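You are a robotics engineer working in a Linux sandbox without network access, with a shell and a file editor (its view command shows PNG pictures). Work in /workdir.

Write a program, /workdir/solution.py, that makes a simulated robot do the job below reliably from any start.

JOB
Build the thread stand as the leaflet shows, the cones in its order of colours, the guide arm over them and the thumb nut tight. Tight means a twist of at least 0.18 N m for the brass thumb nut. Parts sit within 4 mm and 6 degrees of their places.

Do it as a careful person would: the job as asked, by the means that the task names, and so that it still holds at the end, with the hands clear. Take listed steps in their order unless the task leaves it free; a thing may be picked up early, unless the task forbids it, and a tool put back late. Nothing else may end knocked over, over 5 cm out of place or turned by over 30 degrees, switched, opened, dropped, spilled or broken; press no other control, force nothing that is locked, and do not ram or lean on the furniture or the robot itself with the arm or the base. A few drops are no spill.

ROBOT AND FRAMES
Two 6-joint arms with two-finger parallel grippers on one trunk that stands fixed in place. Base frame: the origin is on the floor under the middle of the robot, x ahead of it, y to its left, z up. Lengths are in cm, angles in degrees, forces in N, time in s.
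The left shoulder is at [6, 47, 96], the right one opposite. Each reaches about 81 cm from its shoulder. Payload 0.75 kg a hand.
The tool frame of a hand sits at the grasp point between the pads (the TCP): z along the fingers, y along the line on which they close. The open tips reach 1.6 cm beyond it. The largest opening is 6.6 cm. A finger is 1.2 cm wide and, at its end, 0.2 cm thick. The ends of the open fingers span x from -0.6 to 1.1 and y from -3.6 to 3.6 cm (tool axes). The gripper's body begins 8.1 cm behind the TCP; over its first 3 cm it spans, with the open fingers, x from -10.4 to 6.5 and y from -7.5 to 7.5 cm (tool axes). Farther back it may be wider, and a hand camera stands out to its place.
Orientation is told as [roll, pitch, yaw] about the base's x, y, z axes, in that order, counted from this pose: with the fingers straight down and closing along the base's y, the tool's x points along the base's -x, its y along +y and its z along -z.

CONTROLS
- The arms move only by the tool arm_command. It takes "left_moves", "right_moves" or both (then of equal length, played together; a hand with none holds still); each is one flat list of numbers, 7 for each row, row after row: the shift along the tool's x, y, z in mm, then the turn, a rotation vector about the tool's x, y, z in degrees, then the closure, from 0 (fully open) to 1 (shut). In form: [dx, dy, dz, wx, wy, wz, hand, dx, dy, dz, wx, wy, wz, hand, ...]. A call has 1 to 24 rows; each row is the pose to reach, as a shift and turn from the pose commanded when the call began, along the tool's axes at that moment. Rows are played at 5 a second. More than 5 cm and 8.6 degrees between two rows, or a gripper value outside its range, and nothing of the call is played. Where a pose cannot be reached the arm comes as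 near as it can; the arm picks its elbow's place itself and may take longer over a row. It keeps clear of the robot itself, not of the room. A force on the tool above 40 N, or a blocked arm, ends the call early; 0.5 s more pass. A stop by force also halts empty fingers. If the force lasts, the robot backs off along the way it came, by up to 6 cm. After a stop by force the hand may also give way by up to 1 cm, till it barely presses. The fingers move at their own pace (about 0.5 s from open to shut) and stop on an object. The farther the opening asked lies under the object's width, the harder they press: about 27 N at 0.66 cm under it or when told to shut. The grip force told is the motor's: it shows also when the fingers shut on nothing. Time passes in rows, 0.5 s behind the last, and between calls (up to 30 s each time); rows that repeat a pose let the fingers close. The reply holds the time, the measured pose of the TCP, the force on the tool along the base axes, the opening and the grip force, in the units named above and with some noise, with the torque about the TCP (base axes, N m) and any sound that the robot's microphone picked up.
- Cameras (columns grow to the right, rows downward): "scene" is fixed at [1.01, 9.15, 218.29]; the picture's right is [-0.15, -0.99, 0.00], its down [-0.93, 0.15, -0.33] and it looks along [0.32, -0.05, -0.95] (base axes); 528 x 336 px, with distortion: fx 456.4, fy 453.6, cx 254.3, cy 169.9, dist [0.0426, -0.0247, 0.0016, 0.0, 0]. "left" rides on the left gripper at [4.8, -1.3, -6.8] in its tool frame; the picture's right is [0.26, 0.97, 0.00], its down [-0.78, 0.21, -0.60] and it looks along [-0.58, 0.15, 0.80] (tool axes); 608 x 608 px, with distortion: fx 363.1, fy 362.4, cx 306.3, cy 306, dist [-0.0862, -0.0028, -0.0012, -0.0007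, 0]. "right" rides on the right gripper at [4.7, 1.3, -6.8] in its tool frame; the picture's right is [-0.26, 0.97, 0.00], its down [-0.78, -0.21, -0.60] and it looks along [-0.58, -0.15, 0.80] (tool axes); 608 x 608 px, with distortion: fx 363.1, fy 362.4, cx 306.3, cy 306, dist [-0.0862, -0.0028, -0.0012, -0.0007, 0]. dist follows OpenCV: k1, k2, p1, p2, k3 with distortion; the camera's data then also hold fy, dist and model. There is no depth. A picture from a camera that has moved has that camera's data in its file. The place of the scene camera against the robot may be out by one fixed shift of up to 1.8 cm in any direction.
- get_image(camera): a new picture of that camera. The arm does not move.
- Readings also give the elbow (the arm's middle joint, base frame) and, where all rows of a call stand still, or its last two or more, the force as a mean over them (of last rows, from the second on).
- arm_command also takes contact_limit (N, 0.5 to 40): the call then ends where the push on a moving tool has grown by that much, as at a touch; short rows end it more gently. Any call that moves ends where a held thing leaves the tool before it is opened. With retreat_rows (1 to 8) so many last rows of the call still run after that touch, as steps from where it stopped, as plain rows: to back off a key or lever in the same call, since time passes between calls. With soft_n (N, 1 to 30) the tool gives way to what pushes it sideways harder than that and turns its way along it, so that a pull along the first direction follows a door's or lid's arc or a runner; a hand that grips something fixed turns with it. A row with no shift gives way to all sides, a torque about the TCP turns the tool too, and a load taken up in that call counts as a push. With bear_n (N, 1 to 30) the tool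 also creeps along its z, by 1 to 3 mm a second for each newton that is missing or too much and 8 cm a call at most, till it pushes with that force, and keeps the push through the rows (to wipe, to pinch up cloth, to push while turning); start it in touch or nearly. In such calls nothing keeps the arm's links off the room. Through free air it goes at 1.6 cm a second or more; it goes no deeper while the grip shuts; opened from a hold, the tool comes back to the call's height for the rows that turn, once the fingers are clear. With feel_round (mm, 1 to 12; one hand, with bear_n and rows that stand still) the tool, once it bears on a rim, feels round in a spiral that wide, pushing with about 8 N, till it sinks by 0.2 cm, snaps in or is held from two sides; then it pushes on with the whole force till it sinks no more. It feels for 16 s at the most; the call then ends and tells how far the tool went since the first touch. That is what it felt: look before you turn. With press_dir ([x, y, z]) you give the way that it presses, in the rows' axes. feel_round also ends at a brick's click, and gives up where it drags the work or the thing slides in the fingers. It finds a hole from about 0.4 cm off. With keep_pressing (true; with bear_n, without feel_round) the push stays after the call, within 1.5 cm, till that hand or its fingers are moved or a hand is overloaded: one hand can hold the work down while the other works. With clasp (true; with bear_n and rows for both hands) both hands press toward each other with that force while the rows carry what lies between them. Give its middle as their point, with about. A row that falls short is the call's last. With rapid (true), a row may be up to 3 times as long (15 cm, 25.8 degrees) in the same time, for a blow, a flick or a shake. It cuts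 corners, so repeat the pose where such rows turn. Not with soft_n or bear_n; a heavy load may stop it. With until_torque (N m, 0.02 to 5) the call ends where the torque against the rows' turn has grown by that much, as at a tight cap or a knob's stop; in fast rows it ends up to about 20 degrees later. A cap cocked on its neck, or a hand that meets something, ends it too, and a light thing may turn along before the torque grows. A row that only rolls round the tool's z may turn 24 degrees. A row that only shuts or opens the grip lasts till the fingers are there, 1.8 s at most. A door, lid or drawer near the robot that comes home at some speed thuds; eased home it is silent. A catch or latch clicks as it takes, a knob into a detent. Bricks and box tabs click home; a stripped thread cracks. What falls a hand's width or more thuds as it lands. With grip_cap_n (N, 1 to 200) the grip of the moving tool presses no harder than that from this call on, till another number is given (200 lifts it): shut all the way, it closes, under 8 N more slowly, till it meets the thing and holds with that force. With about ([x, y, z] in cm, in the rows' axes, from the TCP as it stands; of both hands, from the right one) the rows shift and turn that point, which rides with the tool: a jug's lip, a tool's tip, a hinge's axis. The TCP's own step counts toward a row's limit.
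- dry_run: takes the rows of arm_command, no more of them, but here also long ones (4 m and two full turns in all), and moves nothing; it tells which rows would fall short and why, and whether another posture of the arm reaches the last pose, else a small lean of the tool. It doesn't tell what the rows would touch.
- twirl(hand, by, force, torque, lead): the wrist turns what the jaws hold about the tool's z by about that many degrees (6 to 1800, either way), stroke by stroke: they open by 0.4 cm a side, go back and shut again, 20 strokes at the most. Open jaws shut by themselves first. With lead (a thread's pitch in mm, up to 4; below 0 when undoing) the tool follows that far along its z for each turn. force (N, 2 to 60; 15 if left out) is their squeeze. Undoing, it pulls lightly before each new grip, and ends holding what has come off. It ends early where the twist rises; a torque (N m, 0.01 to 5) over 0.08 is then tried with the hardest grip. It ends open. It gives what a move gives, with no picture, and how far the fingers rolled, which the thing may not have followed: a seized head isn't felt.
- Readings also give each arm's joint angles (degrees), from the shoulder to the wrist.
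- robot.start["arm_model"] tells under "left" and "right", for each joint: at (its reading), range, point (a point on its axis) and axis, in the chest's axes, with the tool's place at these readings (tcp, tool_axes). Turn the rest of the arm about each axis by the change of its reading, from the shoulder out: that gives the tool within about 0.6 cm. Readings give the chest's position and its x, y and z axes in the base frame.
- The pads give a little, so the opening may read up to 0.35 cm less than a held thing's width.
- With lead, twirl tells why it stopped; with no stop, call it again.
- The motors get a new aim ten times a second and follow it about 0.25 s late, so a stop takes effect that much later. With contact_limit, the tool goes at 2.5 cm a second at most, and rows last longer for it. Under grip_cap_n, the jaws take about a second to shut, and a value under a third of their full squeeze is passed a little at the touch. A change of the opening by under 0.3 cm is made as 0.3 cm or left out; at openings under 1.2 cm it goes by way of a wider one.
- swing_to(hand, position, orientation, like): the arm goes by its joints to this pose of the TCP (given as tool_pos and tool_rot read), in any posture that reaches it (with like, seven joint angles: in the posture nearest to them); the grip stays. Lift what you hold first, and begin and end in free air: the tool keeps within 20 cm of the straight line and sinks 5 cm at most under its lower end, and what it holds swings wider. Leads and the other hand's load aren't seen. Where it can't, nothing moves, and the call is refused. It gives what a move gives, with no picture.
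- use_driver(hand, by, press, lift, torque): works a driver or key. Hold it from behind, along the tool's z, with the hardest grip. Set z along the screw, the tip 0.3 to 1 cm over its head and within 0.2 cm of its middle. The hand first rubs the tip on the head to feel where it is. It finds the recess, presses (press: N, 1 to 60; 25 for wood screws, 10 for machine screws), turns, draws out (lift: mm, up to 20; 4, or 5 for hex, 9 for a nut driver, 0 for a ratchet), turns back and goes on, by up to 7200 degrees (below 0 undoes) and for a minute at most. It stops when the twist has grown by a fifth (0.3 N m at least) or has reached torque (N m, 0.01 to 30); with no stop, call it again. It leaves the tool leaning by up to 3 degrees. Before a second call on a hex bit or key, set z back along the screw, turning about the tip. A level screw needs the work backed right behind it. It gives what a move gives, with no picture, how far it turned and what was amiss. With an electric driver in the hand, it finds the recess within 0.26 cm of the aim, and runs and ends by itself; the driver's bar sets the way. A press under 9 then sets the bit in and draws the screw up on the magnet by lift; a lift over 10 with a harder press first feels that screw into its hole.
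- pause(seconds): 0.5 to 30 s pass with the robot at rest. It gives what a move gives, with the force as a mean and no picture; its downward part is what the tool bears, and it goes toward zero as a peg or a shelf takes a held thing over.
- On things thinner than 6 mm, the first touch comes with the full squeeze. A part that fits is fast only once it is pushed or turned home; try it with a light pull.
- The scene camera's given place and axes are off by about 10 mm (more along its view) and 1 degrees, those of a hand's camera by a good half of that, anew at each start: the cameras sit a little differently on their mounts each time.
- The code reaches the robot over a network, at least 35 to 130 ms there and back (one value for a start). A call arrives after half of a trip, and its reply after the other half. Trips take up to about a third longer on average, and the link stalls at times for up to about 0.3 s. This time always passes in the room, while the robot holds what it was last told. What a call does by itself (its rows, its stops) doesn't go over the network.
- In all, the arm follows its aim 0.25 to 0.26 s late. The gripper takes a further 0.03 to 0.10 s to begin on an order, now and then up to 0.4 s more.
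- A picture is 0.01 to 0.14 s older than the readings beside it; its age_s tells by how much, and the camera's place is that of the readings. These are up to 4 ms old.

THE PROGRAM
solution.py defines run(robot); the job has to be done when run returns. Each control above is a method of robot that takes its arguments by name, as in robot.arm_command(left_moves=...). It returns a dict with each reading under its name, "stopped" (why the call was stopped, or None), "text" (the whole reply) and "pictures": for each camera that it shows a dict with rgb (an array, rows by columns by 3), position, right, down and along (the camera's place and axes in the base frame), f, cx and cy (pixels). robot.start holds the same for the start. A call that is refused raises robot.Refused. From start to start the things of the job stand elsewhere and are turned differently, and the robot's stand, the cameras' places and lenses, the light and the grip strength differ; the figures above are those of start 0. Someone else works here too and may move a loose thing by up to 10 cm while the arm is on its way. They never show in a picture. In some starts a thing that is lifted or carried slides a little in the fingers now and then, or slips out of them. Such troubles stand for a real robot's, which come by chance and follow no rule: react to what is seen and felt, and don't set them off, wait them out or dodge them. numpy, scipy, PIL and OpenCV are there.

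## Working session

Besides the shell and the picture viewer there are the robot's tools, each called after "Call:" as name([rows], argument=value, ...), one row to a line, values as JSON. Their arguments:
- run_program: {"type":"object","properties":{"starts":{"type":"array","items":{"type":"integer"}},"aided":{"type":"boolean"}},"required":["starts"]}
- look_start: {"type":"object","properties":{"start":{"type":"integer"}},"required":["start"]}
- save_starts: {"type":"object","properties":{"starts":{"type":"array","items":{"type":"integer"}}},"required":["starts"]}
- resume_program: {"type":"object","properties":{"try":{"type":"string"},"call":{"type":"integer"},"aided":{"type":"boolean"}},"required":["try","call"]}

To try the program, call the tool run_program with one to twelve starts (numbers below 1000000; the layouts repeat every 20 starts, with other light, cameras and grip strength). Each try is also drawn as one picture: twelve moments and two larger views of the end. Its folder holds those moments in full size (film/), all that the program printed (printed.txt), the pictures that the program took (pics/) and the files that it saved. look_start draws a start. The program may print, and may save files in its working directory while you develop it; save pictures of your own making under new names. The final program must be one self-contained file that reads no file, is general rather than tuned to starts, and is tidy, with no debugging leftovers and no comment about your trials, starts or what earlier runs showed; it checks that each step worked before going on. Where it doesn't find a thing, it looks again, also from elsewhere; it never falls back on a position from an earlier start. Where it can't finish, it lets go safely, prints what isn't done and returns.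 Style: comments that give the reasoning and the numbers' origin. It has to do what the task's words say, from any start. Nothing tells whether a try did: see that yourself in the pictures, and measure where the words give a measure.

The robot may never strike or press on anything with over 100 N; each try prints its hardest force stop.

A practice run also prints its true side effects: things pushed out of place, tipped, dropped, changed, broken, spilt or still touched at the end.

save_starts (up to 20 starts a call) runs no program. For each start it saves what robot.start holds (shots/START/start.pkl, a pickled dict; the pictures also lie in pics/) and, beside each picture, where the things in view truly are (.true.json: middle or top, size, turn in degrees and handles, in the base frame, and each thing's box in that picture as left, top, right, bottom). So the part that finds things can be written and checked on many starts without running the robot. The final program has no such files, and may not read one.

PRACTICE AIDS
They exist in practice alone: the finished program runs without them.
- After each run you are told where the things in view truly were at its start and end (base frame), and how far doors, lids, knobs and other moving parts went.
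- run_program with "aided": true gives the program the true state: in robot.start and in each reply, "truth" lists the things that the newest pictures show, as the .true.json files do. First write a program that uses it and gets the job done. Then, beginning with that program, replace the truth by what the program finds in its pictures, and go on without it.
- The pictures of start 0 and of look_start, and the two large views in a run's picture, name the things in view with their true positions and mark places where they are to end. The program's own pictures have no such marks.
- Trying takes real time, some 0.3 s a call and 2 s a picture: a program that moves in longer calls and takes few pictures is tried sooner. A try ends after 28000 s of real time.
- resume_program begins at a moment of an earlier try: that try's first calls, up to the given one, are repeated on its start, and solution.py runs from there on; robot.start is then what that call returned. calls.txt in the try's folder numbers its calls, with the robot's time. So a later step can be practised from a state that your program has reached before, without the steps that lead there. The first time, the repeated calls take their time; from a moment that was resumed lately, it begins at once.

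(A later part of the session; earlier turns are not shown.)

```bash
cd /workdir; cat src/f_arm.py src/g_room.py src/h_plan.py
```

```text
# ---------------------------------------------------------------------------------------------
# Moving an arm. The joints are soft and stick, so commands are worked out joint by joint.
# ---------------------------------------------------------------------------------------------

class Trouble(Exception):
    """A step didn't go as planned; whoever catches it looks again and starts that step anew."""


class Slipped(Trouble):
    """The part is no longer in the hand."""


class Refusal(Trouble):
    """The robot wouldn't take a call, and nothing has moved."""


OPEN = 6.6  # the largest opening


class Arm(ArmModel):
    def __init__(self, job, side):
        super().__init__(job.belief, job.robot.start, side)
        self.job = job
        self.load, self.load_width, self.grip, self.source = None, 0.0, None, None  # the part in hand, and how it was taken
        self.views = 0  # how often the hand's camera has seen that part sit as it does
        self.eyes = []  # the places to which its camera has been sent
        self.bias = np.zeros((2, 6))  # what this arm's friction adds to band(), going down and going up
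        self.way = np.zeros(6)  # the direction in which each joint last moved
        self.command, self.synced, self.closure = self.q + self.band(self.q, self.way), False, 0.0

    def band(self, q, way):
        """How far the command has to lead each joint (degrees) to move it `way`: gravity's sag and friction,
        as fitted to the readings of free moves. The shoulder's band alone is over 2 cm wide at the tool."""
        lever = self.kin.levers(q)
        sag = np.array([0, -0.07, -0.12, 0, -0.05, 0]) - np.array([0, 1.19, 0.36, 5.5, 2.5, 0]) * lever
        friction = np.array([0.15, 0.55 + 0.58 * abs(lever[1]), 0.42, 0.22, 0.25, 0.25])
        return sag + way * friction + self.bias[(way > 0).astype(int), np.arange(6)] * np.abs(way)

    def learn(self, before, free):
        """After a free move, what the joints that moved lag their command by is their band."""
        moved = (np.abs(self.q - before) > 0.15) & (np.sign(self.q - before) == self.way)
        miss = np.where(moved, self.command - self.q - self.band(self.q, self.way), 0)
        if not self.synced:
            self.command = self.command - miss
        elif free and abs(self.q[4]) > 8 and np.abs(miss).max() < 1:
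            self.bias[(self.way > 0).astype(int), np.arange(6)] += 0.4 * miss

    def steps(self, start, end, shift, turn):
        """Joint commands from one to another, so close that the tool goes at most so far (cm, degrees) between them."""
        twist = twist_between(self.kin.forward(start), self.kin.forward(end))
        count = max(np.linalg.norm(twist[:3]) / shift, np.linalg.norm(twist[3:]) / (turn * DEG), np.abs(end - start).max() / (2.5 * turn))
        return list(np.linspace(start, end, math.floor(count) + 2)[1:])

    def play(self, commands, **options):
        """Run through joint commands, a row each (more where one would be too long), and give the reply."""
        commands = [step for a, b in zip([self.command] + commands, commands) for step in self.steps(a, b, 4.2, 7.8)]
        for first in range(0, len(commands), 24):
            start, rows = self.kin.forward(self.command), []
            for command in commands[first:first + 24]:
                step = inv(start) @ self.kin.forward(command)
                rows += [*step[:3, 3] * 10, *rotvec(step[:3, :3]) / DEG, self.closure]
            reply = self.job.call("arm_command", **{self.side + "_moves": [float(v) for v in rows]}, **options)
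            self.command = command
            if reply["stopped"]:
                self.stopped(reply)
        return reply

    def stopped(self, reply):
        """A call that ends early leaves the command near where the tool is; the next swing sets it anew."""
        self.command, self.synced = self.q + self.band(self.q, self.way), False
        self.check_grip()
        raise Trouble(f"the {self.side} arm was stopped: {reply['stopped']}")

    def check_grip(self):
        if self.load and self.width < self.load_width - min(0.6 * self.load_width, 0.8):
            raise Slipped(f"the {self.load.kind.name} slipped out of the {self.side} hand")

    def follow(self, poses, free=True, rest=1, **options):
        """Lead the tool through true poses, one a row. A joint that has to turn round first gets a row in
        which only its command crosses the band, so that all joints start together and the path is straight."""
        before, path = self.q, [self.q]
        for T in poses:
            path.append(self.joints_for(T, path[-1]))
            if path[-1] is None or np.abs(path[-1] - path[-2]).max() > 20:
                raise Trouble(f"the {self.side} arm can't follow the path")
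        path, commands, command, way = np.array(path), [], self.command.copy(), self.way.copy()
        anchor = path[0].copy()  # where each joint is held by friction
        for k in range(1, len(path)):
            ahead = path[min(k + 2, len(path) - 1)] - anchor
            moving = np.abs(ahead) > 0.025
            turned = moving & (np.sign(ahead) != way)
            way = np.where(moving, np.sign(ahead), way)
            if turned[1]:
                commands.append(np.where(moving, anchor + self.band(anchor, 0.9 * way), command))
            command = np.where(moving, path[k] + self.band(path[k], way), command)
            anchor = np.where(moving, way * np.maximum(way * path[k], way * anchor), anchor)
            commands.append(command)
        self.way = way
        reply = self.play(commands + commands[-1:] * rest, **options)
        self.learn(before, free)
        return reply

    def line(self, goal, speed=8.0, **options):
        """Go straight to a true pose at `speed` cm a second."""
        start = self.tool
        twist = twist_between(start, goal)
        rows = math.ceil(max(np.linalg.norm(twist[:3]) / (speed / 5), np.linalg.norm(twist[3:]) / (4 * DEG), 1))
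        return self.follow([nudged(start, twist * k / rows) for k in range(1, rows + 1)], **options)

    def miss(self, goal, point=(0, 0, 0)):
        """The twist that still parts the tool from a goal, told at a point of the tool's frame."""
        at = pose(None, point)
        return twist_between(self.tool @ at, goal @ at)

    def settle(self, goal, within=0.1, point=(0, 0, 0), speed=8.0, tries=4):
        """Go to a pose, and correct by the readings. Height counts less: it is the loosest and matters least."""
        for _ in range(tries):
            self.line(goal, speed)
            if np.linalg.norm(self.miss(goal, point) * [1, 1, 0.4, 8, 8, 8]) < within:
                return True
        return False

    def swing_command(self, q, start):
        way = np.where(np.abs(q - start) > 0.05, np.sign(q - start), self.way)
        return q + self.band(q, way), way

    def swing(self, q, splits=3):
        """Go by the joints. A swing that the robot refuses as a whole is asked for in halves."""
        before = self.q
        command, way = self.swing_command(q, before)
        if self.synced and min(before[2], q[2]) < 42 and min(before[4], q[4]) > 10:
            # A stretched arm reads its own friction and inertia as a great force, so it goes slowly, in rows.
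            self.way = way
            self.play(self.steps(self.command, command, 2.4, 6) + [command])
            return self.learn(before, False)
        T = self.kin.forward(command)
        try:
            reply = self.job.call("swing_to", hand=self.side, position=T[:3, 3].tolist(), orientation=to_rpy(T[:3, :3]).tolist(),
                                  like=np.insert(command, 2, 0).tolist())
        except Refusal:
            if not splits:
                raise
            self.swing((before + q) / 2, splits - 1)
            return self.swing(q, splits - 1)
        self.command, self.way, self.synced = command, way, True
        if reply["stopped"]:
            self.stopped(reply)
        self.learn(before, False)

    def set_opening(self, width, **options):
        """The fingers take 0.5 s for their whole way and may start 0.5 s late: three rows and the call's tail."""
        closure = float(np.clip(1 - width / OPEN, 0, 1))
        if abs(closure - self.closure) > 0.01 or options:
            self.closure = closure
            self.play([self.command] * 3, **options)


# ---------------------------------------------------------------------------------------------
# Clearance: the arm as balls (x, y, z, radius), everything else as upright rounded boxes
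# ---------------------------------------------------------------------------------------------

def block_balls(x0, x1, y0, y1, z0, z1):
    low, high = np.array([x0, y0, z0]), np.array([x1, y1, z1])
    inset = (high - low).min() / 2
    rows = [np.linspace(a + inset, b - inset, math.ceil((b - a - 2 * inset) / inset - 1e-6) + 1) for a, b in zip(low, high)]
    return [(*centre, 1.2 * inset) for centre in itertools.product(*rows)]


def finger_balls():
    """Rows of balls across the finger, which tapers to an edge 1 cm wide and 0.17 cm thick."""
    balls = []
    for z in (1.5, 1.05, 0.5, -0.15, -0.9, -1.8, -2.8, -4.0, -5.3, -6.8):
        x0, x1, y0, y1 = (np.interp(z, [-8.1, -5.5, 1.65], v) for v in ([-1.9, -2.7, -0.16], [1.9, 2.7, 0.83], [0.3, 0.4, 0], [2.8, 3.1, 0.17]))
        r = (y1 - y0) / 2
        balls += [(x, y0 + r, z, r + 0.03) for x in np.linspace(x0 + 0.8 * r, x1 - 0.8 * r, 4)]
    return np.array(balls)


FINGER_BALLS = finger_balls()
BODY_BALLS = np.array([ball for block in HAND_BLOCKS for ball in block_balls(*block)])
LINK_RADIUS = 4.2  # of the arm's links with their motors


def hand_balls(tool, width):
    """The balls of the fingers, then those of the hand's body."""
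    finger = FINGER_BALLS + [0, width / 2, 0, 0]
    balls = np.vstack([finger, finger * [1, -1, 1, 1], BODY_BALLS])
    return np.c_[apply(tool, balls[:, :3]), balls[:, 3]]


def link_balls(arm, q):
    """The tool's pose, and the balls of the forearm and the upper arm's far half."""
    tool, points, _ = arm.kin.chain(q + arm.errors[arm.ZEROS])
    shoulder, elbow, wrist = apply(arm.mount(), points[[1, 2, 4]])
    centres = np.vstack([np.linspace(wrist, elbow, 7), np.linspace(elbow, shoulder, 7)[1:4]])
    return arm.mount() @ tool, np.c_[centres, np.full(len(centres), LINK_RADIUS)]


def arm_balls(arm, q, width):
    """A coarse stand-in for a whole arm, for the other one to keep clear of."""
    tool, links = link_balls(arm, q)
    fingers, body = np.split(hand_balls(tool, width), [2 * len(FINGER_BALLS)])
    return np.vstack([fingers[3::4], body, links])


class Room:
    """What an arm has to keep clear of. Gaps are given less the margin that each sort of neighbour needs."""
    TRUNK = cuboid(-25, 12, -62, 62, -BENCH_HEIGHT, 14)  # the robot's own stand, below the shoulders

    def __init__(self, scene, but=(), balls=None, to_come=(), surroundings=True):
        placed = [(thing.kind, thing.place) for thing in scene.things if thing not in but and not thing.holder]
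        solids = [(place @ frame, size) for kind, place in [*placed, *to_come] for frame, size in kind.solids]
        solids += scene.unknown_solids() * surroundings + [self.TRUNK]
        back = np.array([inv(frame) for frame, _ in solids])
        self.turn, self.shift = back[:, :3, :3].reshape(-1, 3), back[:, :3, 3]
        self.size, self.balls = np.array([size for _, size in solids], float), balls

    def distances(self, balls):
        """From each ball to the nearest solid."""
        local = np.abs((balls[:, :3] @ self.turn.T).reshape(len(balls), -1, 3) + self.shift) - self.size[:, :3]
        x, y, z = local[..., 0], local[..., 1], local[..., 2]
        side = np.hypot(np.maximum(x, 0), np.maximum(y, 0)) + np.minimum(np.maximum(x, y), 0) - self.size[:, 3]
        return (np.hypot(np.maximum(side, 0), np.maximum(z, 0)) + np.minimum(np.maximum(side, z), 0)).min(1) - balls[:, 3]

    def gap(self, arm, q, width, load=None, tips_low=False):
        """The least room left round the arm and its load, given as points in the tool's frame."""
        tool, links = link_balls(arm, q)
        balls = np.vstack([hand_balls(tool, width), links] + ([] if load is None else [np.c_[apply(tool, load), np.full(len(load), 0.2)]]))
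        floor = balls[:, 2] - balls[:, 3]
        body = slice(2 * len(FINGER_BALLS), 2 * len(FINGER_BALLS) + len(BODY_BALLS) + len(links))
        gaps = np.minimum(self.distances(balls), np.inf if tips_low else floor)
        # The body is known less well than the fingers, and swings wider for the same error.
        gaps[body] = np.minimum(gaps[body], floor[body]) - 0.4
        gap = gaps.min()
        if self.balls is not None:  # 3 cm between the arms keeps the robot's own guard from stepping in
            mine = np.vstack([balls[3:body.start:4], balls[body.start:]])
            gap = min(gap, (np.linalg.norm(mine[:, None, :3] - self.balls[:, :3], axis=2) - mine[:, 3:] - self.balls[:, 3]).min() - 3)
        return gap


def allowed(arm, q):
    """Inside the joints' ranges with room for the bands, and not so stretched that the elbow loses its say."""
    return q is not None and q[2] > 17 and (q > arm.kin.range[:, 0] + 4).all() and (q < arm.kin.range[:, 1] - 4).all()


def outline_points(thing):
    points = thing.kind.shape.points
    return apply(thing.place, points[::max(len(points) // 90, 1)])


def route(arm, goal, room, rng):
    """Joint waypoints to `goal` with 2 cm to spare (less only near tight ends), or None."""
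    load = outline_points(arm.load) if arm.load else None
    start = arm.q

    def gap(q):
        return room.gap(arm, q, arm.width, load)

    ends = [(arm.true_pose(q)[:3, 3], gap(q)) for q in (start, goal)]

    def clear(a, b):
        first = arm.command if a is start else a + arm.band(a, np.sign(a - start))
        last, way = arm.swing_command(b, a)
        steps = math.ceil(np.abs((b - a) * [1, 1, 0.8, 0.3, 0.35, 0.2]).max() / 1.5) + 1
        for s in sorted(np.arange(1, steps) / steps, key=lambda s: abs(s - 0.5)):
            # Friction holds a joint until its command has crossed the band.
            q = first + s * (last - first) - (last - b)
            q = np.where((q - a) * way > 0, q, a)
            here = arm.true_pose(q)[:3, 3]
            if gap(q) < min([2.0] + [end_gap - 0.25 * abs(end_gap) + 0.25 * np.linalg.norm(here - end) - 0.05 for end, end_gap in ends]):
                return False
        return True

    def lifted(q, height):
        T = arm.true_pose(q)
        for back in (0, 4, 8, 14):
            via = arm.joints_for(pose(T[:3, :3], T[:3, 3] + UP * height - back * unit((T[:3, 3] - arm.kin.shoulder) * [1, 1, 0])), q)
            if allowed(arm, via):
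                return via
        return q

    options = [[]] + [[lifted((start + goal) / 2, h)] for h in (5, 10, 16)]
    for a, b in sorted(itertools.product((0, 4, 9, 16, 24), repeat=2), key=sum)[1:]:
        options.append([lifted(q, h) for q, h in ((start, a), (goal, b)) if h])
    for _ in range(60):
        middle = (start + goal) / 2 + rng.normal([0, -15, 5, 0, 0, 0], [18, 12, 18, 10, 15, 10])
        if allowed(arm, middle):
            options.append([lifted(start, rng.uniform(2, 14)), middle, lifted(goal, rng.uniform(2, 14))])
    for vias in options:
        path = [start] + vias + [goal]
        if all(gap(via) > 0.5 for via in vias) and all(clear(a, b) for a, b in zip(path, path[1:])):
            return path[1:]
    return None


# ---------------------------------------------------------------------------------------------
# Planning: which arm takes a part, by what grip, with what tilt and heading
# ---------------------------------------------------------------------------------------------

PAD = np.array([0.33, 0.0, 1.0])  # middle of the pads' ends in the tool's frame, 0.65 cm behind the tips
SLACK = 1.5  # how much wider than a part the fingers open round it


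class Grip:
    """The pads' place on a part, its width there, and the hand's heading against the part (None: any)."""

    def __init__(self, point, width, facing=None, cost=0.0):
        self.point, self.width, self.facing, self.cost = np.array(point, float), width, facing, cost

    def tool(self, place, heading, tilt):
        R = grip_axes(heading, tilt)
        return pose(R, apply(place, self.point) - R @ PAD)


# The finger tips stay 0.3 cm above whatever lies under them. Tall parts are taken near the top, from
# where they hang straight; the guide arm as near to its hub and to its weight's middle as reach allows.
GRIPS = {
    SPINDLE: [Grip((0, 0, 8.2), 0.8)],
    DISH: [Grip((0, 0, 1.35), 2.0)],
    SLEEVE: [Grip((0, 0, 2.1), 2.95)],
    CONE: [Grip((0, 0, 7.4), 4.4)],
    NUT: [Grip((0, 0, 1.1), 2.74)],
    MAST: [Grip((0, 0, 17.6), 1.2, 0), Grip((0, 0, 20.1), 0.78, 0, 0.5)] + [Grip((0, 0, 21.5), 0.58, f, 2.0) for f in (30, 45, 60)],
    GUIDE: [Grip((-3.3, 0, 1.05), 1.2, f) for f in (0, 180)] + [Grip((0, 0, 1.2), 2.4, f, 0.3) for f in (0, 180)]
    + [Grip((-SOCKET_X, y, 1.05), 1.4, f, 0.5 + 0.15 * abs(y)) for y in (-5, -2.2, 2.2, 5) for f in (90, -90)],
}
TILTS = (0, 10, 20, 28, 36, 43, 50, 56, 64, 72)


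class Seat:
    """Where a part is to go: `height` up the axis of a frame on its parent (of the room, without one).
    At each of the `entries`, the highest first, its foot has to find a hole or a peg."""

    def __init__(self, parent, frame, height, *entries):
        self.parent, self.frame, self.height, self.entries = parent, frame, height, entries
        self.entry = max(entries, default=height)

    def at(self, height):
        return (self.parent.world if self.parent else np.eye(4)) @ self.frame @ pose(None, UP * height)

    @property
    def place(self):
        return self.at(self.height)

    def linked(self):
        return self.parent.frame(self.frame @ pose(None, UP * self.height))


class Stance:
    """A way to come straight down on a place with a grip."""

    def __init__(self, arm, grip, heading, tilt, joints, cost):
        self.arm, self.grip, self.heading, self.tilt, self.joints, self.cost = arm, grip, heading, tilt, joints, cost


def stance(arm, room, grip, place, heading, tilt, rise):
    """Judge one way to stand over a place, from the grip itself up to `rise`; None if it won't do."""
    tool, joints = grip.tool(place, heading, tilt), []
    for height in np.linspace(0, rise, math.ceil(rise / 3) + 1):
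        joints.append(arm.joints_for(raised(tool, height), joints[-1] if joints else None))
        if not allowed(arm, joints[-1]):
            return None
    joints = np.array(joints)
    straight, stretch = np.abs(joints[:, 4]).min(), joints[:, 2].min()
    # With the wrist nearly straight, two of its joints would have to whirl to keep the tool's axes.
    if straight < 9 or np.abs(np.diff(joints, axis=0)).max() > 22:
        return None
    gap = np.inf
    for q in joints:
        gap = min(gap, room.gap(arm, q, grip.width + SLACK, tips_low=True))
        if gap < 0.15:
            return None
    cost = (tilt / 45) ** 2 + 3 * max(1.3 - gap, 0) ** 2 + max(30 - stretch, 0) / 12 + max(20 - straight, 0) / 12
    return Stance(arm, grip, heading, tilt, joints, cost + np.abs(joints[0, [3, 5]]).sum() / 250)


def best_stance(arm, room, kind, grip, place, tilt, rise):
    if grip.facing is None:
        headings = bearing(place[:3, 3] - arm.kin.shoulder) + np.arange(-100, 101, 12.5)
    else:
        headings = bearing(place[:3, 0]) + grip.facing + np.arange(0, 360, kind.symmetry)
    options = (stance(arm, room, grip, place, heading, tilt, rise) for heading in headings)
    return min(filter(None, options), key=lambda option: option.cost, default=None)


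def stances(arms, room, kind, place, seat=None):
    """The best stance over a place for each arm, grip and tilt that has one."""
    found = {}
    for arm, grip, tilt in itertools.product(arms, GRIPS[kind], TILTS):
        found[arm, grip, tilt] = best_stance(arm, room, kind, grip, place, tilt, max(hover(kind, grip), clearing(seat)))
    return {key: option for key, option in found.items() if option}


def best_carry(taking, giving):
    """The cheapest pair of stances that share arm, grip and tilt, so that the part stays upright."""
    pairs = [(taking[key].cost + giving[key].cost + key[1].cost, taking[key], giving[key]) for key in taking if key in giving]
    return min(pairs, key=lambda pair: pair[0], default=(np.inf, None, None))


def hover(kind, grip):
    """How far above its grip the hand waits, with the finger tips 2.8 cm over the part."""
    return kind.height - grip.point[2] + 3.5


def clearing(seat):
    """How far a part has to rise to be 2 cm clear of its seat."""
    return 2 + (seat.entry - seat.height if seat else 0)


def sweep(arm, room, grip, place, tilt):
    """The headings, highest first, through which a tilted hand can swing round an upright axis."""
    middle = bearing(place[:3, 3] - arm.kin.shoulder)

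    def within_reach(heading):
        joints = [arm.joints_for(raised(grip.tool(place, heading, tilt), height)) for height in (0, 1)]
        return all(allowed(arm, q) and q[2] > 24 and abs(q[4]) > 14 and room.gap(arm, q, grip.width + SLACK) > 1 for q in joints)

    sides = [list(itertools.takewhile(within_reach, middle + way * np.arange(0, 70, 3.5))) for way in (1, -1)]
    return np.array(sides[0][:0:-1] + sides[1])
```

```bash
cd /workdir; cat src/i_job.py
```

```text
# ---------------------------------------------------------------------------------------------
# The robot's skills: looking, travelling, taking a part and putting it on its seat
# ---------------------------------------------------------------------------------------------

# Tool poses of the left arm (x, y, z, heading, tilt), mirrored for the right one. They are high enough to
# clear anything in the kit, cover the bench between them, and differ enough to show the joints' errors.
LOOKOUTS = [(33, 8, 34, -10, -8), (36, 10, 30, -12, 20), (28, 24, 32, -40, 5), (32, 27, 36, 5, -12), (48, 30, 35, 0, -5),
            (50, 24, 33, -85, -10)]
PARKING = (22, 34, 34, -25, 0)
RODS = (SPINDLE, MAST)


def loose_in_hand(thing, grip, slide, turn):
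    """The doubt of a held part: it can slide between the pads and turn about their axis, but hardly else."""
    lever = carried(np.eye(6), -thing.place[:3, :3] @ grip.point)
    sideways, awry = min(slide / 3, 0.04), min(turn / 3, 0.6)
    return lever @ spread([slide, sideways, slide], [awry, turn, awry]) @ lever.T


def aim_within(thing):
    """A cone's bore is wide; the chamfers that lead the other parts are 0.1 cm."""
    return 0.25 if thing.kind is CONE else 0.08


class Hands:
    def __init__(self, robot):
        self.robot, self.belief, self.rng = robot, Belief(), np.random.default_rng(1)
        self.arms = [Arm(self, "left"), Arm(self, "right")]
        self.scene = Scene(self.belief, self.arms)
        self.watcher = None  # the idle arm, while its camera is on the seat that the other one serves

    def call(self, control, **arguments):
        try:
            reply = getattr(self.robot, control)(**arguments)
        except self.robot.Refused as refusal:
            raise Refusal(f"{control} was refused: {refusal}")
        for arm in self.arms:
            arm.take_readings(reply)
        return reply

    def other(self, arm):
        return self.arms[arm is self.arms[0]]

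    def look(self, *arms):
        """All pictures are taken before any is worked on, since the joints creep meanwhile."""
        arms = [arm for arm in arms if arm]
        pictures = [self.robot.get_image(camera=arm.side)["pictures"][arm.side] for arm in arms]
        shots = [self.scene.develop(arm, picture) for arm, picture in zip(arms, pictures)]
        for shot in shots:
            self.scene.take_in(shot)
        return shots

    def sees(self, thing, *arms):
        return any(thing in shot.seen for shot in self.look(*arms))

    def posture(self, arm, x, y, z, heading, tilt):
        side = 1 if arm.side == "left" else -1
        return arm.joints_for(pose(grip_axes(side * heading, tilt), [x, side * y, z]))

    def room_for(self, arm, but=()):
        other = self.other(arm)
        return Room(self.scene, but, arm_balls(other, other.q, other.width))

    def travel(self, arm, q, ask_for_room=True):
        """Go to a posture by a clear way. If there is none, or the arm is stopped, the other one makes room."""
        if not allowed(arm, q):
            raise Trouble(f"the {arm.side} arm doesn't reach there")
        for last in (False, True):
            try:
                path = route(arm, q, self.room_for(arm), self.rng)
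                if path is None:
                    raise Trouble(f"no clear way for the {arm.side} arm")
                for waypoint in path:
                    if np.abs(waypoint - arm.q).max() > 0.3 or not arm.synced:
                        arm.swing(waypoint)
                return
            except Trouble as trouble:
                if last or isinstance(trouble, Slipped):
                    raise
            if ask_for_room and not self.other(arm).load:
                self.park(self.other(arm), False)

    def park(self, arm, ask_for_room=True):
        self.travel(arm, self.posture(arm, *PARKING), ask_for_room)

    def viewpoints(self, arm, targets, room, screens, across=None, distances=(19, 25, 33), dips=(12, 25, 40, 60), anew=False):
        """Postures from which the arm's camera sees the target points, the best first. Seen at a right angle
        to the level direction `across`, they show just what another camera can't tell: the depth."""
        middle, found = np.mean(targets, 0), []
        radial = bearing(middle - arm.kin.shoulder)
        for heading, dip, distance in itertools.product(radial + np.arange(-90, 91, 15), dips, distances):
            # The camera looks 36 degrees above the fingers; the targets go 10 degrees below its axis,
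            # where the fingers hide nothing.
            R = grip_axes(heading, 90 - dip - 36 + 10)
            ray = rz(bearing(R @ arm.seat[:3, 2])) @ rot([0, dip * DEG, 0])[:, 0]
            eye = middle - distance * ray
            q = arm.joints_for(pose(R, eye - R @ arm.seat[:3, 3]))
            if allowed(arm, q):
                cost = distance / 15 + abs(dip - 25) / 50 + abs(heading - radial) / 200
                if across is not None:
                    cost += 1.2 / max(abs(math.sin((bearing(ray) - bearing(across)) * DEG)), 0.2)
                if anew:
                    cost += sum(2 for before in arm.eyes[-4:] if angle(middle - before, ray) < 20)
                found.append((cost + 6 * hidden_by(screens, eye, np.array(targets)).mean(), q))
        found.sort(key=lambda option: option[0])
        return (q for _, q in found if room.gap(arm, q, OPEN) > 2)

    def take_up(self, arm, viewpoints):
        """Go to the first of the viewpoints that can be reached."""
        for q in itertools.islice(viewpoints, 5):
            try:
                self.travel(arm, q)
            except Slipped:
                raise
            except Trouble:
                continue
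            arm.set_opening(OPEN)
            arm.eyes.append(apply(arm.tool, arm.seat[:3, 3]))
            return True
        return False

    def look_at(self, arm, targets, **options):
        screens = [(thing.kind.shape, thing.world, 0.2) for thing in self.scene.things
                   if np.linalg.norm(thing.world[:2, 3] - np.mean(targets, 0)[:2]) > 1.5]
        if self.take_up(arm, self.viewpoints(arm, targets, self.room_for(arm), screens, **options)):
            return self.look(arm)[0]
        return None

    def post_watcher(self, thing, seat, giving, postures, across=None):
        """Put the idle arm where it sees the part meet its seat from the side, clear of the other's postures.
        With `across`, it goes to a new place, from where that direction shows."""
        arm, watcher = giving.arm, self.other(giving.arm)
        room = Room(self.scene, (), np.vstack([arm_balls(arm, q, 4.0) for q in [*postures, *giving.joints[[0, -1]]]]))
        tool = giving.grip.tool(seat.at(seat.entry), giving.heading, giving.tilt)
        targets = [seat.at(seat.entry + h)[:3, 3] for h in (-1.5, 0, 0.8, thing.kind.height / 4)]
        screens = [(HAND, tool, 0.5)] + [(other.kind.shape, other.world, 0.2) for other in self.scene.things
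                                         if other not in (thing, seat.parent, *self.touched_at(seat))]
        anew, across = across is not None, rz(giving.heading)[:, 0] if across is None else across
        if seat.parent and self.take_up(watcher, self.viewpoints(watcher, targets, room, screens, across, anew=anew)):
            self.watcher = watcher
        else:
            self.watcher = None
            self.park(watcher)

    def touched_at(self, seat):
        """The rod that a seat is on, with all that is on it already."""
        on_a_rod = seat and seat.parent and seat.parent.kind in RODS
        return [seat.parent] + self.scene.riders(seat.parent) if on_a_rod else []

    def close_on(self, arm, thing, grip):
        arm.set_opening(0)
        if not grip.width - 0.55 < arm.width < grip.width + 0.3:  # the pads give by up to 0.35 cm
            raise Trouble(f"the fingers shut to {arm.width:.1f} cm on the {thing.kind.name}")

    def take(self, thing, stance):
        """Come down on a part, looking again on the way in case it has been moved, grip it and lift it."""
        arm, grip, kind = stance.arm, stance.grip, thing.kind
        planned, lift = thing.place.copy(), max(clearing(thing.seat), 3.0)

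        def goal(height):
            turned = wrapped(bearing(thing.place[:3, 0]) - bearing(planned[:3, 0])) if kind.symmetry else 0
            return raised(grip.tool(thing.place, stance.heading + turned, stance.tilt), height)

        def check(doubt):
            if not thing.seat:
                thing.loosen(spread([doubt, doubt, 0], [0, 0, 5 * doubt * bool(kind.symmetry)]))
            if not self.sees(thing, arm):
                thing.misses += 1
            if thing.misses or np.linalg.norm(apply(thing.place, grip.point) - apply(planned, grip.point)) > 0.8:
                raise Trouble(f"the {kind.name} isn't where it was")

        top = max(hover(kind, grip), clearing(thing.seat) * bool(self.touched_at(thing.seat)))
        self.travel(arm, arm.joints_for(goal(top)))
        arm.set_opening(min(grip.width + SLACK, OPEN))
        check(0.15)
        arm.line(goal(hover(kind, grip) - 2.2))
        check(0.03)
        arm.settle(goal(0), 0.15, PAD, speed=5)
        check(0.03)
        if np.linalg.norm(arm.miss(goal(0), PAD)[:3]) > 0.25:
            arm.settle(goal(0), 0.2, PAD)
        self.close_on(arm, thing, grip)
        held = inv(arm.tool) @ thing.place
        held[1, 3] -= apply(held, grip.point)[1]  # the fingers centre it
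        arm.load, arm.load_width, arm.grip, arm.source = thing, arm.width, grip, thing.seat
        thing.place, thing.holder, thing.seat = held, arm, None
        self.belief.renew(thing.slot, loose_in_hand(thing, grip, 0.1, 0.9 if kind in RODS else 1.5))
        arm.views = 0
        arm.line(raised(arm.tool, lift), speed=5, free=False)
        self.check_load(arm)

    def check_load(self, arm, watcher=None, slide=0.0, turn=0.0):
        """Measure how the part sits in the hand, where it may have slid and turned by about so much (cm, degrees),
        or by more if the pictures say so. The watcher's view goes first: it is the more telling one."""
        thing, grip = arm.load, arm.grip
        arm.check_grip()
        thing.loosen(loose_in_hand(thing, grip, max(slide, 0.015), max(turn, 0.1)))
        shots = self.look(arm, watcher)[::-1]
        jumps = [loose_in_hand(thing, grip, *jump) for jump in ((0.2, 3), (0.6, 9))]
        arm.views = 1 if self.scene.has_jumped(shots, thing, jumps) or slide else arm.views + 1
        # The hand's own camera sees the part the same way each time, errors included, so that tells ever less.
        if not any([self.scene.measure(shot, thing, worth=arm.views ** -2.0 if shot.arm is arm else 1.0) for shot in shots]):
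            raise Trouble(f"the {thing.kind.name} can't be made out in the {arm.side} hand")

    def blind_side(self, thing, seat):
        """The largest level doubt of a part's foot against its seat, as a vector (cm)."""
        slope = held_against(thing.frame, lambda: seat.parent.frame(seat.frame @ pose(None, UP * seat.entry)))()[1][:2]
        values, vectors = np.linalg.eigh(slope @ self.belief.cov @ slope.T)
        return np.r_[vectors[:, 1] * math.sqrt(values[1]), 0]

    def tool_over(self, seat, stance, height, aside=(0, 0, 0)):
        """The tool's pose that puts the part in hand on the seat's axis, turned as the stance has it."""
        thing, target = stance.arm.load, seat.at(height)
        turned = target[:3, :3].T @ grip_axes(stance.heading, stance.tilt) @ thing.place[:3, :3]
        yaw = math.degrees(math.atan2(turned[1, 0] - turned[0, 1], turned[0, 0] + turned[1, 1]))
        if thing.kind.symmetry:
            yaw -= wrapped(yaw, thing.kind.symmetry)
        return pose(None, aside) @ target @ pose(rz(yaw)) @ inv(thing.place)

    def offset(self, thing, seat):
        """A part's foot in the seat's frame, and the angle between their axes."""
        relative = inv(seat.at(0)) @ thing.world
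        return relative[:3, 3], angle(relative[:3, 2], UP)

    def line_up(self, seat, stance, height, aside):
        arm, foot = stance.arm, stance.arm.load.place[:3, 3]
        for _ in range(4):
            arm.settle(self.tool_over(seat, stance, height, aside), aim_within(arm.load), foot, speed=4, tries=3)
            self.check_load(arm, self.watcher)
            miss = arm.miss(self.tool_over(seat, stance, height, aside), foot)
            if np.linalg.norm(miss[:2]) < aim_within(arm.load) and np.linalg.norm(miss[3:5]) < 1.2 * DEG:
                return

    def watch_anew(self, seat, stance):
        """Move the watcher to where it shows what the pictures so far have told least."""
        arm = stance.arm
        self.post_watcher(arm.load, seat, stance, [arm.q], self.blind_side(arm.load, seat))
        self.check_load(arm, self.watcher)

    def feel_after(self, seat, arm):
        if self.touched_at(seat):
            self.scene.jostle(seat.parent)
        self.check_load(arm, self.watcher, 0.05, 0.5)

    def enter(self, seat, stance, entry):
        """Thread the part onto its seat. The arm gives about 1 cm for 7 N, so a miss only presses lightly.
        After two misses the aim goes round the place that the cameras tell, in case they are a little out."""
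        arm, thing = stance.arm, stance.arm.load
        depth, enough = min(0.9, entry - seat.height + 0.3), min(0.45, 0.6 * (entry - seat.height))
        for misses, turn in enumerate((0, 0, 0, 180, 90, 270)):
            if misses == 1 or (misses == 0 and np.linalg.norm(self.blind_side(thing, seat)) > 1.2 * aim_within(thing)):
                self.watch_anew(seat, stance)
            aside = rz(turn) @ unit(self.blind_side(thing, seat)) * 1.6 * aim_within(thing) * (misses > 1)
            self.line_up(seat, stance, entry + 0.45, aside)
            for deeper in (0, 0.4):
                arm.line(self.tool_over(seat, stance, entry - depth - deeper, aside), speed=2, free=False)
                self.feel_after(seat, arm)
                foot = self.offset(thing, seat)[0]
                if foot[2] < entry - enough and np.linalg.norm(foot[:2]) < max(0.4, 3 * aim_within(thing)):
                    return
                if not entry - 0.5 < foot[2] < entry - 0.15:
                    break
            arm.line(raised(arm.tool, entry + 1.0 - foot[2]), speed=3, free=False)
        raise Trouble(f"the {thing.kind.name} won't go onto its seat")

    def let_go(self, arm, seat):
        """Open the fingers. The part drops by what it still lacked, and settles within its play."""
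        thing, arm.load = arm.load, None
        place, link = thing.frame()
        lacking = (seat.place[2, 3] - place[2, 3]) * UP
        tilt = 2.5 if thing.kind is GUIDE else 1.0
        thing.move_to(pose(place[:3, :3], place[:3, 3] + lacking), link, spread([0.1, 0.1, 0.15], [tilt, tilt, tilt * bool(thing.kind.symmetry)]))
        thing.seat = seat if seat.parent else None
        arm.set_opening(min(arm.grip.width + SLACK, OPEN))
        if self.touched_at(seat):
            self.scene.jostle(seat.parent)

    def put(self, seat, stance):
        arm, thing = stance.arm, stance.arm.load
        self.travel(arm, arm.joints_for(self.tool_over(seat, stance, seat.entry + 2)))
        self.check_load(arm, self.watcher, 0.04, 0.4)
        for entry in seat.entries:
            self.enter(seat, stance, entry)
        for press in (0.2, 0.7, 1.3):  # cm beyond the seat: up to 9 N for a part that binds
            arm.line(self.tool_over(seat, stance, seat.height - press), speed=4, free=False)
            self.feel_after(seat, arm)
            if self.offset(thing, seat)[0][2] < seat.height + 0.2:
                break
        else:
            raise Trouble(f"the {thing.kind.name} doesn't go home")
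        if press > 0.2:
            arm.line(raised(arm.tool, 0.02), free=False)
        self.let_go(arm, seat)
        arm.line(raised(arm.tool, max(hover(thing.kind, stance.grip), clearing(seat))), speed=8)
        return self.sees(thing, arm, self.watcher)
```

```bash
cd /workdir; cat src/j_build.py
```

```text
# ---------------------------------------------------------------------------------------------
# The job
# ---------------------------------------------------------------------------------------------

BOSSES, SOCKET = [(0, PITCH), (0, 0), (0, -PITCH)], [(SOCKET_X, 0)]
# The leaflet's steps in their order: each kind's places on the base, left to right, and its height there.
STEPS = {SPINDLE: (BOSSES, PLATE_TOP), DISH: (BOSSES, BOSS_TOP), SLEEVE: (BOSSES, BOSS_TOP + DISH_TOP),
         CONE: (BOSSES, BOSS_TOP + DISH_FLOOR), MAST: (SOCKET, PLATE_TOP), GUIDE: (SOCKET, PLATE_TOP + MAST_SHOULDER),
         NUT: (SOCKET, PLATE_TOP + STUD_TOP - NUT_COLLAR)}
TIGHT = 0.18  # N m, as the job says
SPARE_TRIES = 8  # for each step, beyond one for each part
AWKWARD = 7.0  # the cost of a carry above which it pays to look for one in two stages


class Job(Hands):
    def __init__(self, robot):
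        super().__init__(robot)
        self.seats, self.roomy, self.tight = {}, {}, False

    def lookouts(self):
        """Go through the lookouts, with a picture at each."""
        for arm in self.arms:
            self.park(self.other(arm))
            arm.set_opening(OPEN)
            for lookout in LOOKOUTS:
                self.travel(arm, self.posture(arm, *lookout))
                yield self.look(arm)

    def survey(self):
        scene = self.scene
        for arm in self.arms:
            arm.line(raised(arm.tool, max(33 - arm.tool[2, 3], 0.5)))
        list(self.lookouts())
        for kind in (BASE, RACK):
            if not self.find(kind):
                raise Trouble(f"the {kind.name} isn't to be seen")
        if not self.search(lambda: scene.all(LEAFLET), apply(scene.one(BASE).place, [15, 0, 10])):
            raise Trouble("the leaflet isn't to be seen")
        for kind in SOUGHT:
            self.find(kind)
        self.park(self.arms[1])
        for _ in range(4):
            if scene.leaflet_hues is None:
                self.look_at(self.arms[0], [apply(scene.one(LEAFLET).place @ LEAFLET_FACE, [0, 10.5, 5])], distances=(35,), anew=True)
        if scene.leaflet_hues is None:
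            raise Trouble("the leaflet's colours can't be read")
        self.stock_rack()

    def stock_rack(self):
        """The rack looks the same from both ends; the mast, which towers over one of them, tells them apart."""
        rack = self.scene.one(RACK)
        arm = min(self.arms, key=lambda arm: np.linalg.norm(rack.place[:3, 3] - arm.kin.shoulder))
        for _ in range(4):
            shot = self.look_at(arm, [apply(rack.place, [0, y, 11]) for y in (-7, 7)], distances=(30,), across=rack.place[:3, 1], anew=True)
            ends = [Seat(rack, pose(None, [0, way * RACK_MAST, 0]), RACK_FLOOR) for way in (1, -1)] if shot else []
            supports = [self.scene.fit(shot, end.linked, MAST.shape, None, self.scene.screens(shot), IN_A_HOLE)[0].support for end in ends]
            if shot and max(supports) > 0.45 and np.ptp(supports) > 0.12:
                break
        else:
            raise Trouble("the mast isn't to be seen in the rack")
        rack.place = rack.place @ pose(rz(180 * np.argmax(supports)))
        for kind, y in [(SPINDLE, y) for y in RACK_SPINDLES] + [(MAST, RACK_MAST)]:
            seat = Seat(rack, pose(None, [0, y, 0]), RACK_FLOOR, RACK_TOP)
            place, link = seat.linked()
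            thing = self.scene.add(kind, place, IN_A_HOLE, link)
            thing.seat = seat
            self.scene.measure(shot, thing)

    def search(self, found, near=None):
        """Look round a point, then all over the bench, until `found()` holds."""
        for arm in 2 * sorted(self.arms, key=lambda arm: np.linalg.norm(near - arm.kin.shoulder)) if near is not None else ():
            if not found():
                self.look_at(arm, [near], distances=(25, 33), dips=(40, 60), anew=True)
        lookouts = self.lookouts()
        while not found() and next(lookouts, None):
            pass
        return found()

    def find(self, kind):
        """See to it that all things of a kind are accounted for."""
        near = next((apply(stray.place, UP) for stray in self.scene.strays(kind)), None)
        return self.search(lambda: self.scene.count(kind) == SOUGHT[kind][0], near)

    def occupant(self, seat):
        return next((thing for thing in self.scene.things if thing.seat is seat), None)

    def nominal(self, kind):
        """Where the parts of a kind are to end."""
        spots, height = STEPS[kind]
        return [self.scene.one(BASE).place @ pose(None, [*spot, height]) for spot in spots]

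    def make_seats(self, kind):
        """Rods go into the base; all else goes onto a rod, which may lean a little."""
        base, (spots, height) = self.scene.one(BASE), STEPS[kind]
        if kind in RODS:
            return [Seat(base, pose(None, [*spot, 0]), height, BOSS_TOP if kind is SPINDLE else SOCKET_TOP) for spot in spots]
        if spots is BOSSES:
            return [Seat(self.occupant(seat), np.eye(4), height - PLATE_TOP, SPINDLE_TOP) for seat in self.seats[SPINDLE]]
        mast = self.occupant(self.seats[MAST][0])
        yaw = bearing((inv(mast.place) @ base.place)[:3, 0])
        entries = (STUD_TOP, TENON_TOP) if kind is GUIDE else (STUD_TOP,)
        return [Seat(mast, pose(rz(yaw - wrapped(yaw, 90))), height - PLATE_TOP, *entries)]

    def taking(self, thing, but=(), to_come=()):
        room = Room(self.scene, [thing, *self.touched_at(thing.seat), *but], to_come=to_come)
        return stances(self.arms, room, thing.kind, thing.place, thing.seat)

    def giving(self, kind, seat):
        return stances(self.arms, Room(self.scene, self.touched_at(seat)), kind, seat.place, seat)

    def bare_spots(self, thing):
        """Places on the bench where a part fits with room for the fingers, those in front of the base first."""
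        kind, room = thing.kind, Room(self.scene, [thing], to_come=[(k, place) for k in STEPS for place in self.nominal(k)])
        best = apply(self.scene.one(BASE).place, [-14, 0, 0])[:2]
        on_the_bench = cv2.morphologyEx(self.scene.bare.astype(np.uint8), cv2.MORPH_CLOSE, np.ones((3, 3))) & (GRID[..., 0] > 26)
        outline = kind.shape.points[::5] * [1, 1, 0]
        for yaw in np.arange(0, kind.symmetry or 1, 30):
            mask = footprint(kind, yaw, 1.5)
            cover = cv2.filter2D(on_the_bench.astype(np.float32), -1, mask / mask.sum(), borderType=cv2.BORDER_CONSTANT)
            cells, chosen = GRID[::3, ::3][cover[::3, ::3] > 0.97], []
            for cell in sorted(cells, key=lambda cell: np.linalg.norm(cell - best)):
                place = pose(rz(yaw), [*cell, 0])
                if (all(np.linalg.norm(cell - other) > 6 for other in chosen)
                        and room.distances(np.c_[apply(place, outline), np.zeros(len(outline))]).min() > 3):
                    chosen.append(cell)
                    yield Seat(None, place, 0.0)
                    if len(chosen) == (3 if kind.symmetry else 8):
                        break

    def best_relay(self, thing, taking, giving=None, to_come=()):
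        """The cheapest first stage of a carry that goes on to `giving`: its total cost, its spot and its stances."""
        room, options = Room(self.scene, [thing], to_come=to_come), [(np.inf, None, None, None)]
        for spot in self.bare_spots(thing) if taking and thing.kind not in RODS else ():
            there = stances(self.arms, room, thing.kind, spot.place)
            cost, first, second = best_carry(taking, there)
            options.append((cost + best_carry(there, giving or there)[0], spot, first, second))
        return min(options, key=lambda option: option[0])

    def carry(self, thing, seat, taking, giving):
        """Take a part and put it on a seat. If it won't go on, back off and come anew, watched from elsewhere."""
        arm = giving.arm
        self.post_watcher(thing, seat, giving, taking.joints[[0, -1]])
        self.take(thing, taking)
        for last in (False, False, True):
            try:
                seen = self.put(seat, giving)
                break
            except Trouble as trouble:
                if last or isinstance(trouble, Slipped) or not arm.load:
                    raise
                print(f"{trouble}; trying again")
            self.back_off(arm)
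            giving = self.stance_in_hand(arm, seat)
            self.post_watcher(thing, seat, giving, [arm.q], rz(giving.heading)[:, 0])
        if seat.parent:
            self.verify(thing, seat, seen)

    def stance_in_hand(self, arm, seat):
        """A stance over a seat for a part as it now sits between the pads."""
        thing = arm.load
        self.check_load(arm, None, 0.1, 1.5)
        tilt = math.degrees(math.atan2(-thing.place[0, 2], -thing.place[2, 2]))
        option = best_stance(arm, Room(self.scene, self.touched_at(seat)), thing.kind, arm.grip, seat.place, tilt,
                             max(hover(thing.kind, arm.grip), clearing(seat)))
        if not option:
            raise Trouble(f"the {arm.side} arm can't get the {thing.kind.name} there as it holds it")
        return option

    def verify(self, thing, seat, seen):
        """The part has to show on its seat, within the job's 4 mm and 6 degrees less the doubt of the sighting."""
        sightings = thing.sightings - seen
        if not seen:
            thing.loosen(spread([0.2, 0.2, 0.5], [2, 2, 0]))
        if not self.search(lambda: thing.sightings > sightings, seat.place[:3, 3]):
            self.lose(thing)
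            raise Trouble(f"the {thing.kind.name} isn't on its seat")
        foot, lean = self.offset(thing, seat)
        if np.linalg.norm(foot - seat.height * UP) > 0.35 or lean > 5:
            thing.seat = Seat(seat.parent, seat.frame, foot[2], *seat.entries)
            raise Trouble(f"the {thing.kind.name} doesn't sit right")
        if thing.kind in RODS:
            self.scene.bed(thing)

    def lose(self, thing):
        """A part that has fallen is somewhere on the bench, most likely under where it was."""
        place = thing.world
        thing.move_to(pose(rz(bearing(place[:3, 0])), [*place[:2, 3], 0]), None, spread([1, 1, 0.01], [0.1, 0.1, 5]))
        thing.seat, thing.misses = None, 1

    def back_off(self, arm):
        """Straight up is free wherever the hands work: rods, holes and parts all stand upright."""
        if not arm.load:
            arm.set_opening(min(arm.width + SLACK, OPEN) if arm.closure > 0.99 else OPEN * (1 - arm.closure))
        load = outline_points(arm.load) if arm.load else None
        for _ in range(6):
            goal = raised(arm.tool, 2.5)
            if self.room_for(arm).gap(arm, arm.q, arm.width, load) > 2 or not allowed(arm, arm.joints_for(goal)):
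                return
            arm.line(goal, speed=5, free=False)

    def set_down(self, arm):
        """Put what a hand holds back into the rack, or on the bare bench."""
        thing = arm.load
        for seat in [arm.source] if thing.kind in RODS else self.bare_spots(thing):
            try:
                giving = self.stance_in_hand(arm, seat)
            except Slipped:
                raise
            except Trouble:
                continue
            self.post_watcher(thing, seat, giving, [arm.q])
            return self.put(seat, giving)
        raise Trouble(f"there is no place to put the {thing.kind.name} down")

    def empty_hands(self):
        for arm in self.arms:
            try:
                arm.check_grip()
            except Slipped:
                self.lose(arm.load)
                arm.load = None
            self.back_off(arm)
        for arm in self.arms:
            if arm.load:
                self.set_down(arm)

    def suits(self, thing, seat):
        """A part that hangs on a seat has to be put right there; a cone goes where the leaflet shows its colour."""
        def hangs_on(part):
            return bool(part.seat) and part.seat.parent is seat.parent and part.seat.frame is seat.frame

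        if any(map(hangs_on, self.scene.all(thing.kind))):
            return hangs_on(thing)
        if thing.kind is CONE:
            return np.argmax(np.array(self.scene.leaflet_hues) @ thing.hue) == self.seats[CONE].index(seat)
        return True

    def advance(self, kind, seats):
        """Bring one part of a kind onto one of the open seats, or a stage nearer to it."""
        scene = self.scene
        if kind in SOUGHT:
            self.find(kind)
        parts = [thing for thing in scene.all(kind) if thing.seat not in self.seats[kind] and thing not in scene.strays(kind)]
        taking, giving = {thing: self.taking(thing) for thing in parts}, {seat: self.giving(kind, seat) for seat in seats}
        carries = {(thing, seat): best_carry(taking[thing], giving[seat]) for thing in parts for seat in seats if self.suits(thing, seat)}
        if not carries:
            raise Trouble(f"no {kind.name} is to be found for the open seats")
        # Parts are dealt out to the seats as a whole, so that no hard pair is left over for the end.
        deals = [[pair for pair in zip(order, seats) if pair in carries] for order in itertools.permutations(parts + [None] * len(seats), len(seats))]
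        deal = min(deals, key=lambda deal: sum(min(carries[pair][0], 2 * AWKWARD) - 100 for pair in deal))
        # The seat that is hardest to reach is served first, while its neighbours are low.
        thing, seat = max(deal, key=lambda pair: (carries[pair][2].cost if carries[pair][2] else -1 - (not taking[pair[0]])))
        cost, first, second = carries[thing, seat]
        if cost > AWKWARD:
            relay = self.best_relay(thing, taking[thing], giving[seat])
            if relay[0] + 1 < cost:
                return self.carry(thing, *relay[1:])
        if not first:
            return self.make_room(thing)
        self.carry(thing, seat, first, second)

    def make_room(self, thing):
        """Move a loose neighbour that keeps the fingers from a part."""
        loose = [other for other in self.scene.things if other.kind in STEPS and not other.seat and other is not thing]
        for other in sorted(loose, key=lambda other: np.linalg.norm(other.place[:3, 3] - thing.place[:3, 3]))[:2]:
            if len(self.taking(thing, [other])) > len(self.taking(thing)):
                relay = self.best_relay(other, self.taking(other))
                if relay[1]:
                    return self.carry(other, *relay[1:])
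        raise Trouble(f"neither hand can get the {thing.kind.name} to its seat")

    def clear_ahead(self, kind):
        """Move away, while they can still be reached, the later parts that the growing stand would hem in."""
        order = list(STEPS)
        for thing in self.scene.things:
            if thing.kind in order[order.index(kind) + 1:] and not thing.seat and not thing.misses and not self.roomy.get(thing):
                earlier = order[:order.index(thing.kind)]
                gone = [other for other in self.scene.things if other.kind in earlier]
                to_come = [(k, place) for k in earlier + [thing.kind] * (STEPS[thing.kind][0] is BOSSES) for place in self.nominal(k)]
                later = min((option.cost for option in self.taking(thing, gone, to_come).values()), default=np.inf)
                if later > 3:
                    taking = self.taking(thing)
                    relay = self.best_relay(thing, taking, to_come=to_come)
                    if not relay[1] or relay[2].cost + 1 > later:
                        continue
                    self.carry(thing, *relay[1:])
                self.roomy[thing] = True

    def persist(self, done, act, tries):
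        """Act until a step is done. After any trouble the hands are emptied and the bench is seen afresh."""
        upset = False
        for _ in range(tries):
            try:
                if upset:
                    self.empty_hands()
                upset = False
                if done():
                    return
                act()
            except Trouble as trouble:
                print(trouble)
                upset = True
        if upset or not done():
            raise Trouble("too many tries have failed")

    def install(self, kind):
        seats = self.seats[kind] = self.make_seats(kind)

        def act():
            self.clear_ahead(kind)
            self.advance(kind, [seat for seat in seats if not self.occupant(seat)])

        self.persist(lambda: all(map(self.occupant, seats)), act, len(seats) + SPARE_TRIES)

    def tighten(self):
        """Screw the nut down. It is too far for an upright hand, so a tilted one swings round the stud in strokes.

        The pads are the torque limit: squeezing with 27 N they slip on the nut at about 0.35 N m. The twist is
        what the joints' torque at the end of a stroke has over that of a stroke with open fingers."""
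        scene, seat = self.scene, self.seats[NUT][0]
        nut, grip, home = self.occupant(seat), Grip((0, 0, 1.2), 2.74), MAST_SHOULDER + HUB_TOP
        room = Room(scene, self.touched_at(seat))
        options = [(sweep(arm, room, grip, seat.at(home), tilt), arm, tilt) for arm in self.arms for tilt in TILTS]
        options = [(headings, arm, tilt) for headings, arm, tilt in options
                   if len(headings) > 4 and stance(arm, room, grip, nut.place, np.median(headings), tilt, hover(NUT, grip))]
        if not options:
            raise Trouble("neither hand can turn the thumb nut")
        headings, arm, tilt = max(options, key=lambda option: np.ptp(option[0]) - 1.2 * option[2])
        middle, stroke = np.median(headings), headings[::2]

        def at(heading, height=0.0):
            return raised(grip.tool(nut.place, heading, tilt), height)

        def turn_to(heading, height=0.0, **options):
            now = bearing(-arm.tool[:3, 0] + arm.tool[:3, 2])
            count = math.ceil(abs(wrapped(heading - now)) / 7 + 0.01)
            reply = arm.follow([at(now + wrapped(heading - now) * k / count, height * min(k / 3, 1)) for k in range(1, count + 1)], **options)
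            return reply[arm.side + "_torque"][2]

        def look_again():
            scene.jostle(seat.parent)
            for doubt in (0.03, 0.3):
                nut.loosen(spread([0, 0, doubt], 0))
                if self.sees(nut, arm):
                    return self.offset(nut, seat)[0][2]
            self.lose(nut)
            raise Trouble("the thumb nut has come off the stud")

        self.park(self.other(arm))
        self.travel(arm, arm.joints_for(at(middle, hover(NUT, grip))))
        arm.set_opening(grip.width + SLACK, grip_cap_n=27)
        look_again()
        arm.settle(at(middle), 0.2, PAD, speed=5)
        idle, twists = [], [0.0]
        for _ in range(3):
            turn_to(stroke[0])
            idle.append(turn_to(stroke[-1]))
        for _ in range(round(2 * (seat.height - home) / THREAD * 360 / np.ptp(stroke))):
            turn_to(stroke[0])
            gap = look_again() - home
            arm.settle(at(stroke[0]), 0.15, PAD, tries=2)
            self.close_on(arm, nut, grip)
            # A light push makes the thread take hold; near the hub the finger tips have no room for it.
            twists.append(turn_to(stroke[-1], -float(np.clip(gap - 0.35, 0.02, 0.3)), free=False) - np.median(idle))
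            arm.set_opening(grip.width + SLACK)
            nut.place = raised(nut.place, -THREAD * np.ptp(stroke) / 360 * (gap > 0))
            # A reading is good to 0.035 N m, so two in a row have to clear the limit by that much between them.
            if min(twists[-2:]) > TIGHT and np.mean(twists[-2:]) > TIGHT + 0.035:
                self.tight = gap < 0.3
                break
        turn_to(middle)
        arm.line(at(middle, hover(NUT, grip)))
        if not self.tight:
            raise Trouble("the thumb nut hasn't come down tight on the guide arm")
        seat.height = home
        print(f"the thumb nut holds a twist of {np.mean(twists[-2:]):.2f} N m")

    def build(self):
        self.persist(lambda: self.scene.all(MAST), self.survey, 3)
        for kind in STEPS:
            self.install(kind)
        self.persist(lambda: self.tight, lambda: self.tighten() if self.occupant(self.seats[NUT][0]) else self.install(NUT), 5)

    def undone(self):
        """What is missing or out of place, as last seen."""
        faults = []
        for kind, (spots, _) in STEPS.items():
            right = 0
            for seat in filter(self.occupant, self.seats.get(kind, [])):
                foot, lean = self.offset(self.occupant(seat), seat)
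                right += np.linalg.norm(foot - seat.height * UP) < 0.4 and lean < 6
            if right < len(spots):
                faults.append(f"{kind.name}: {right} of {len(spots)} in place")
        return faults + ["the thumb nut isn't tight"] * (not self.tight)

    def finish(self):
        """Empty the hands, look the stand over and take the arms out of the way."""
        def look_over():
            for arm in self.arms if self.scene.all(BASE) else ():
                self.look_at(arm, [apply(self.scene.one(BASE).place, [2, 0, z]) for z in (3, 22)], distances=(36,), dips=(25, 40))
                self.park(arm)

        for action in (self.empty_hands, self.empty_hands, look_over):
            try:
                action()
            except Trouble as trouble:
                print(trouble)


def run(robot):
    job = Job(robot)
    try:
        job.build()
    except Trouble as trouble:
        print(f"giving up: {trouble}")
    job.finish()
    faults = job.undone()
    print("not done: " + "; ".join(faults) if faults else "the thread stand is built")
```

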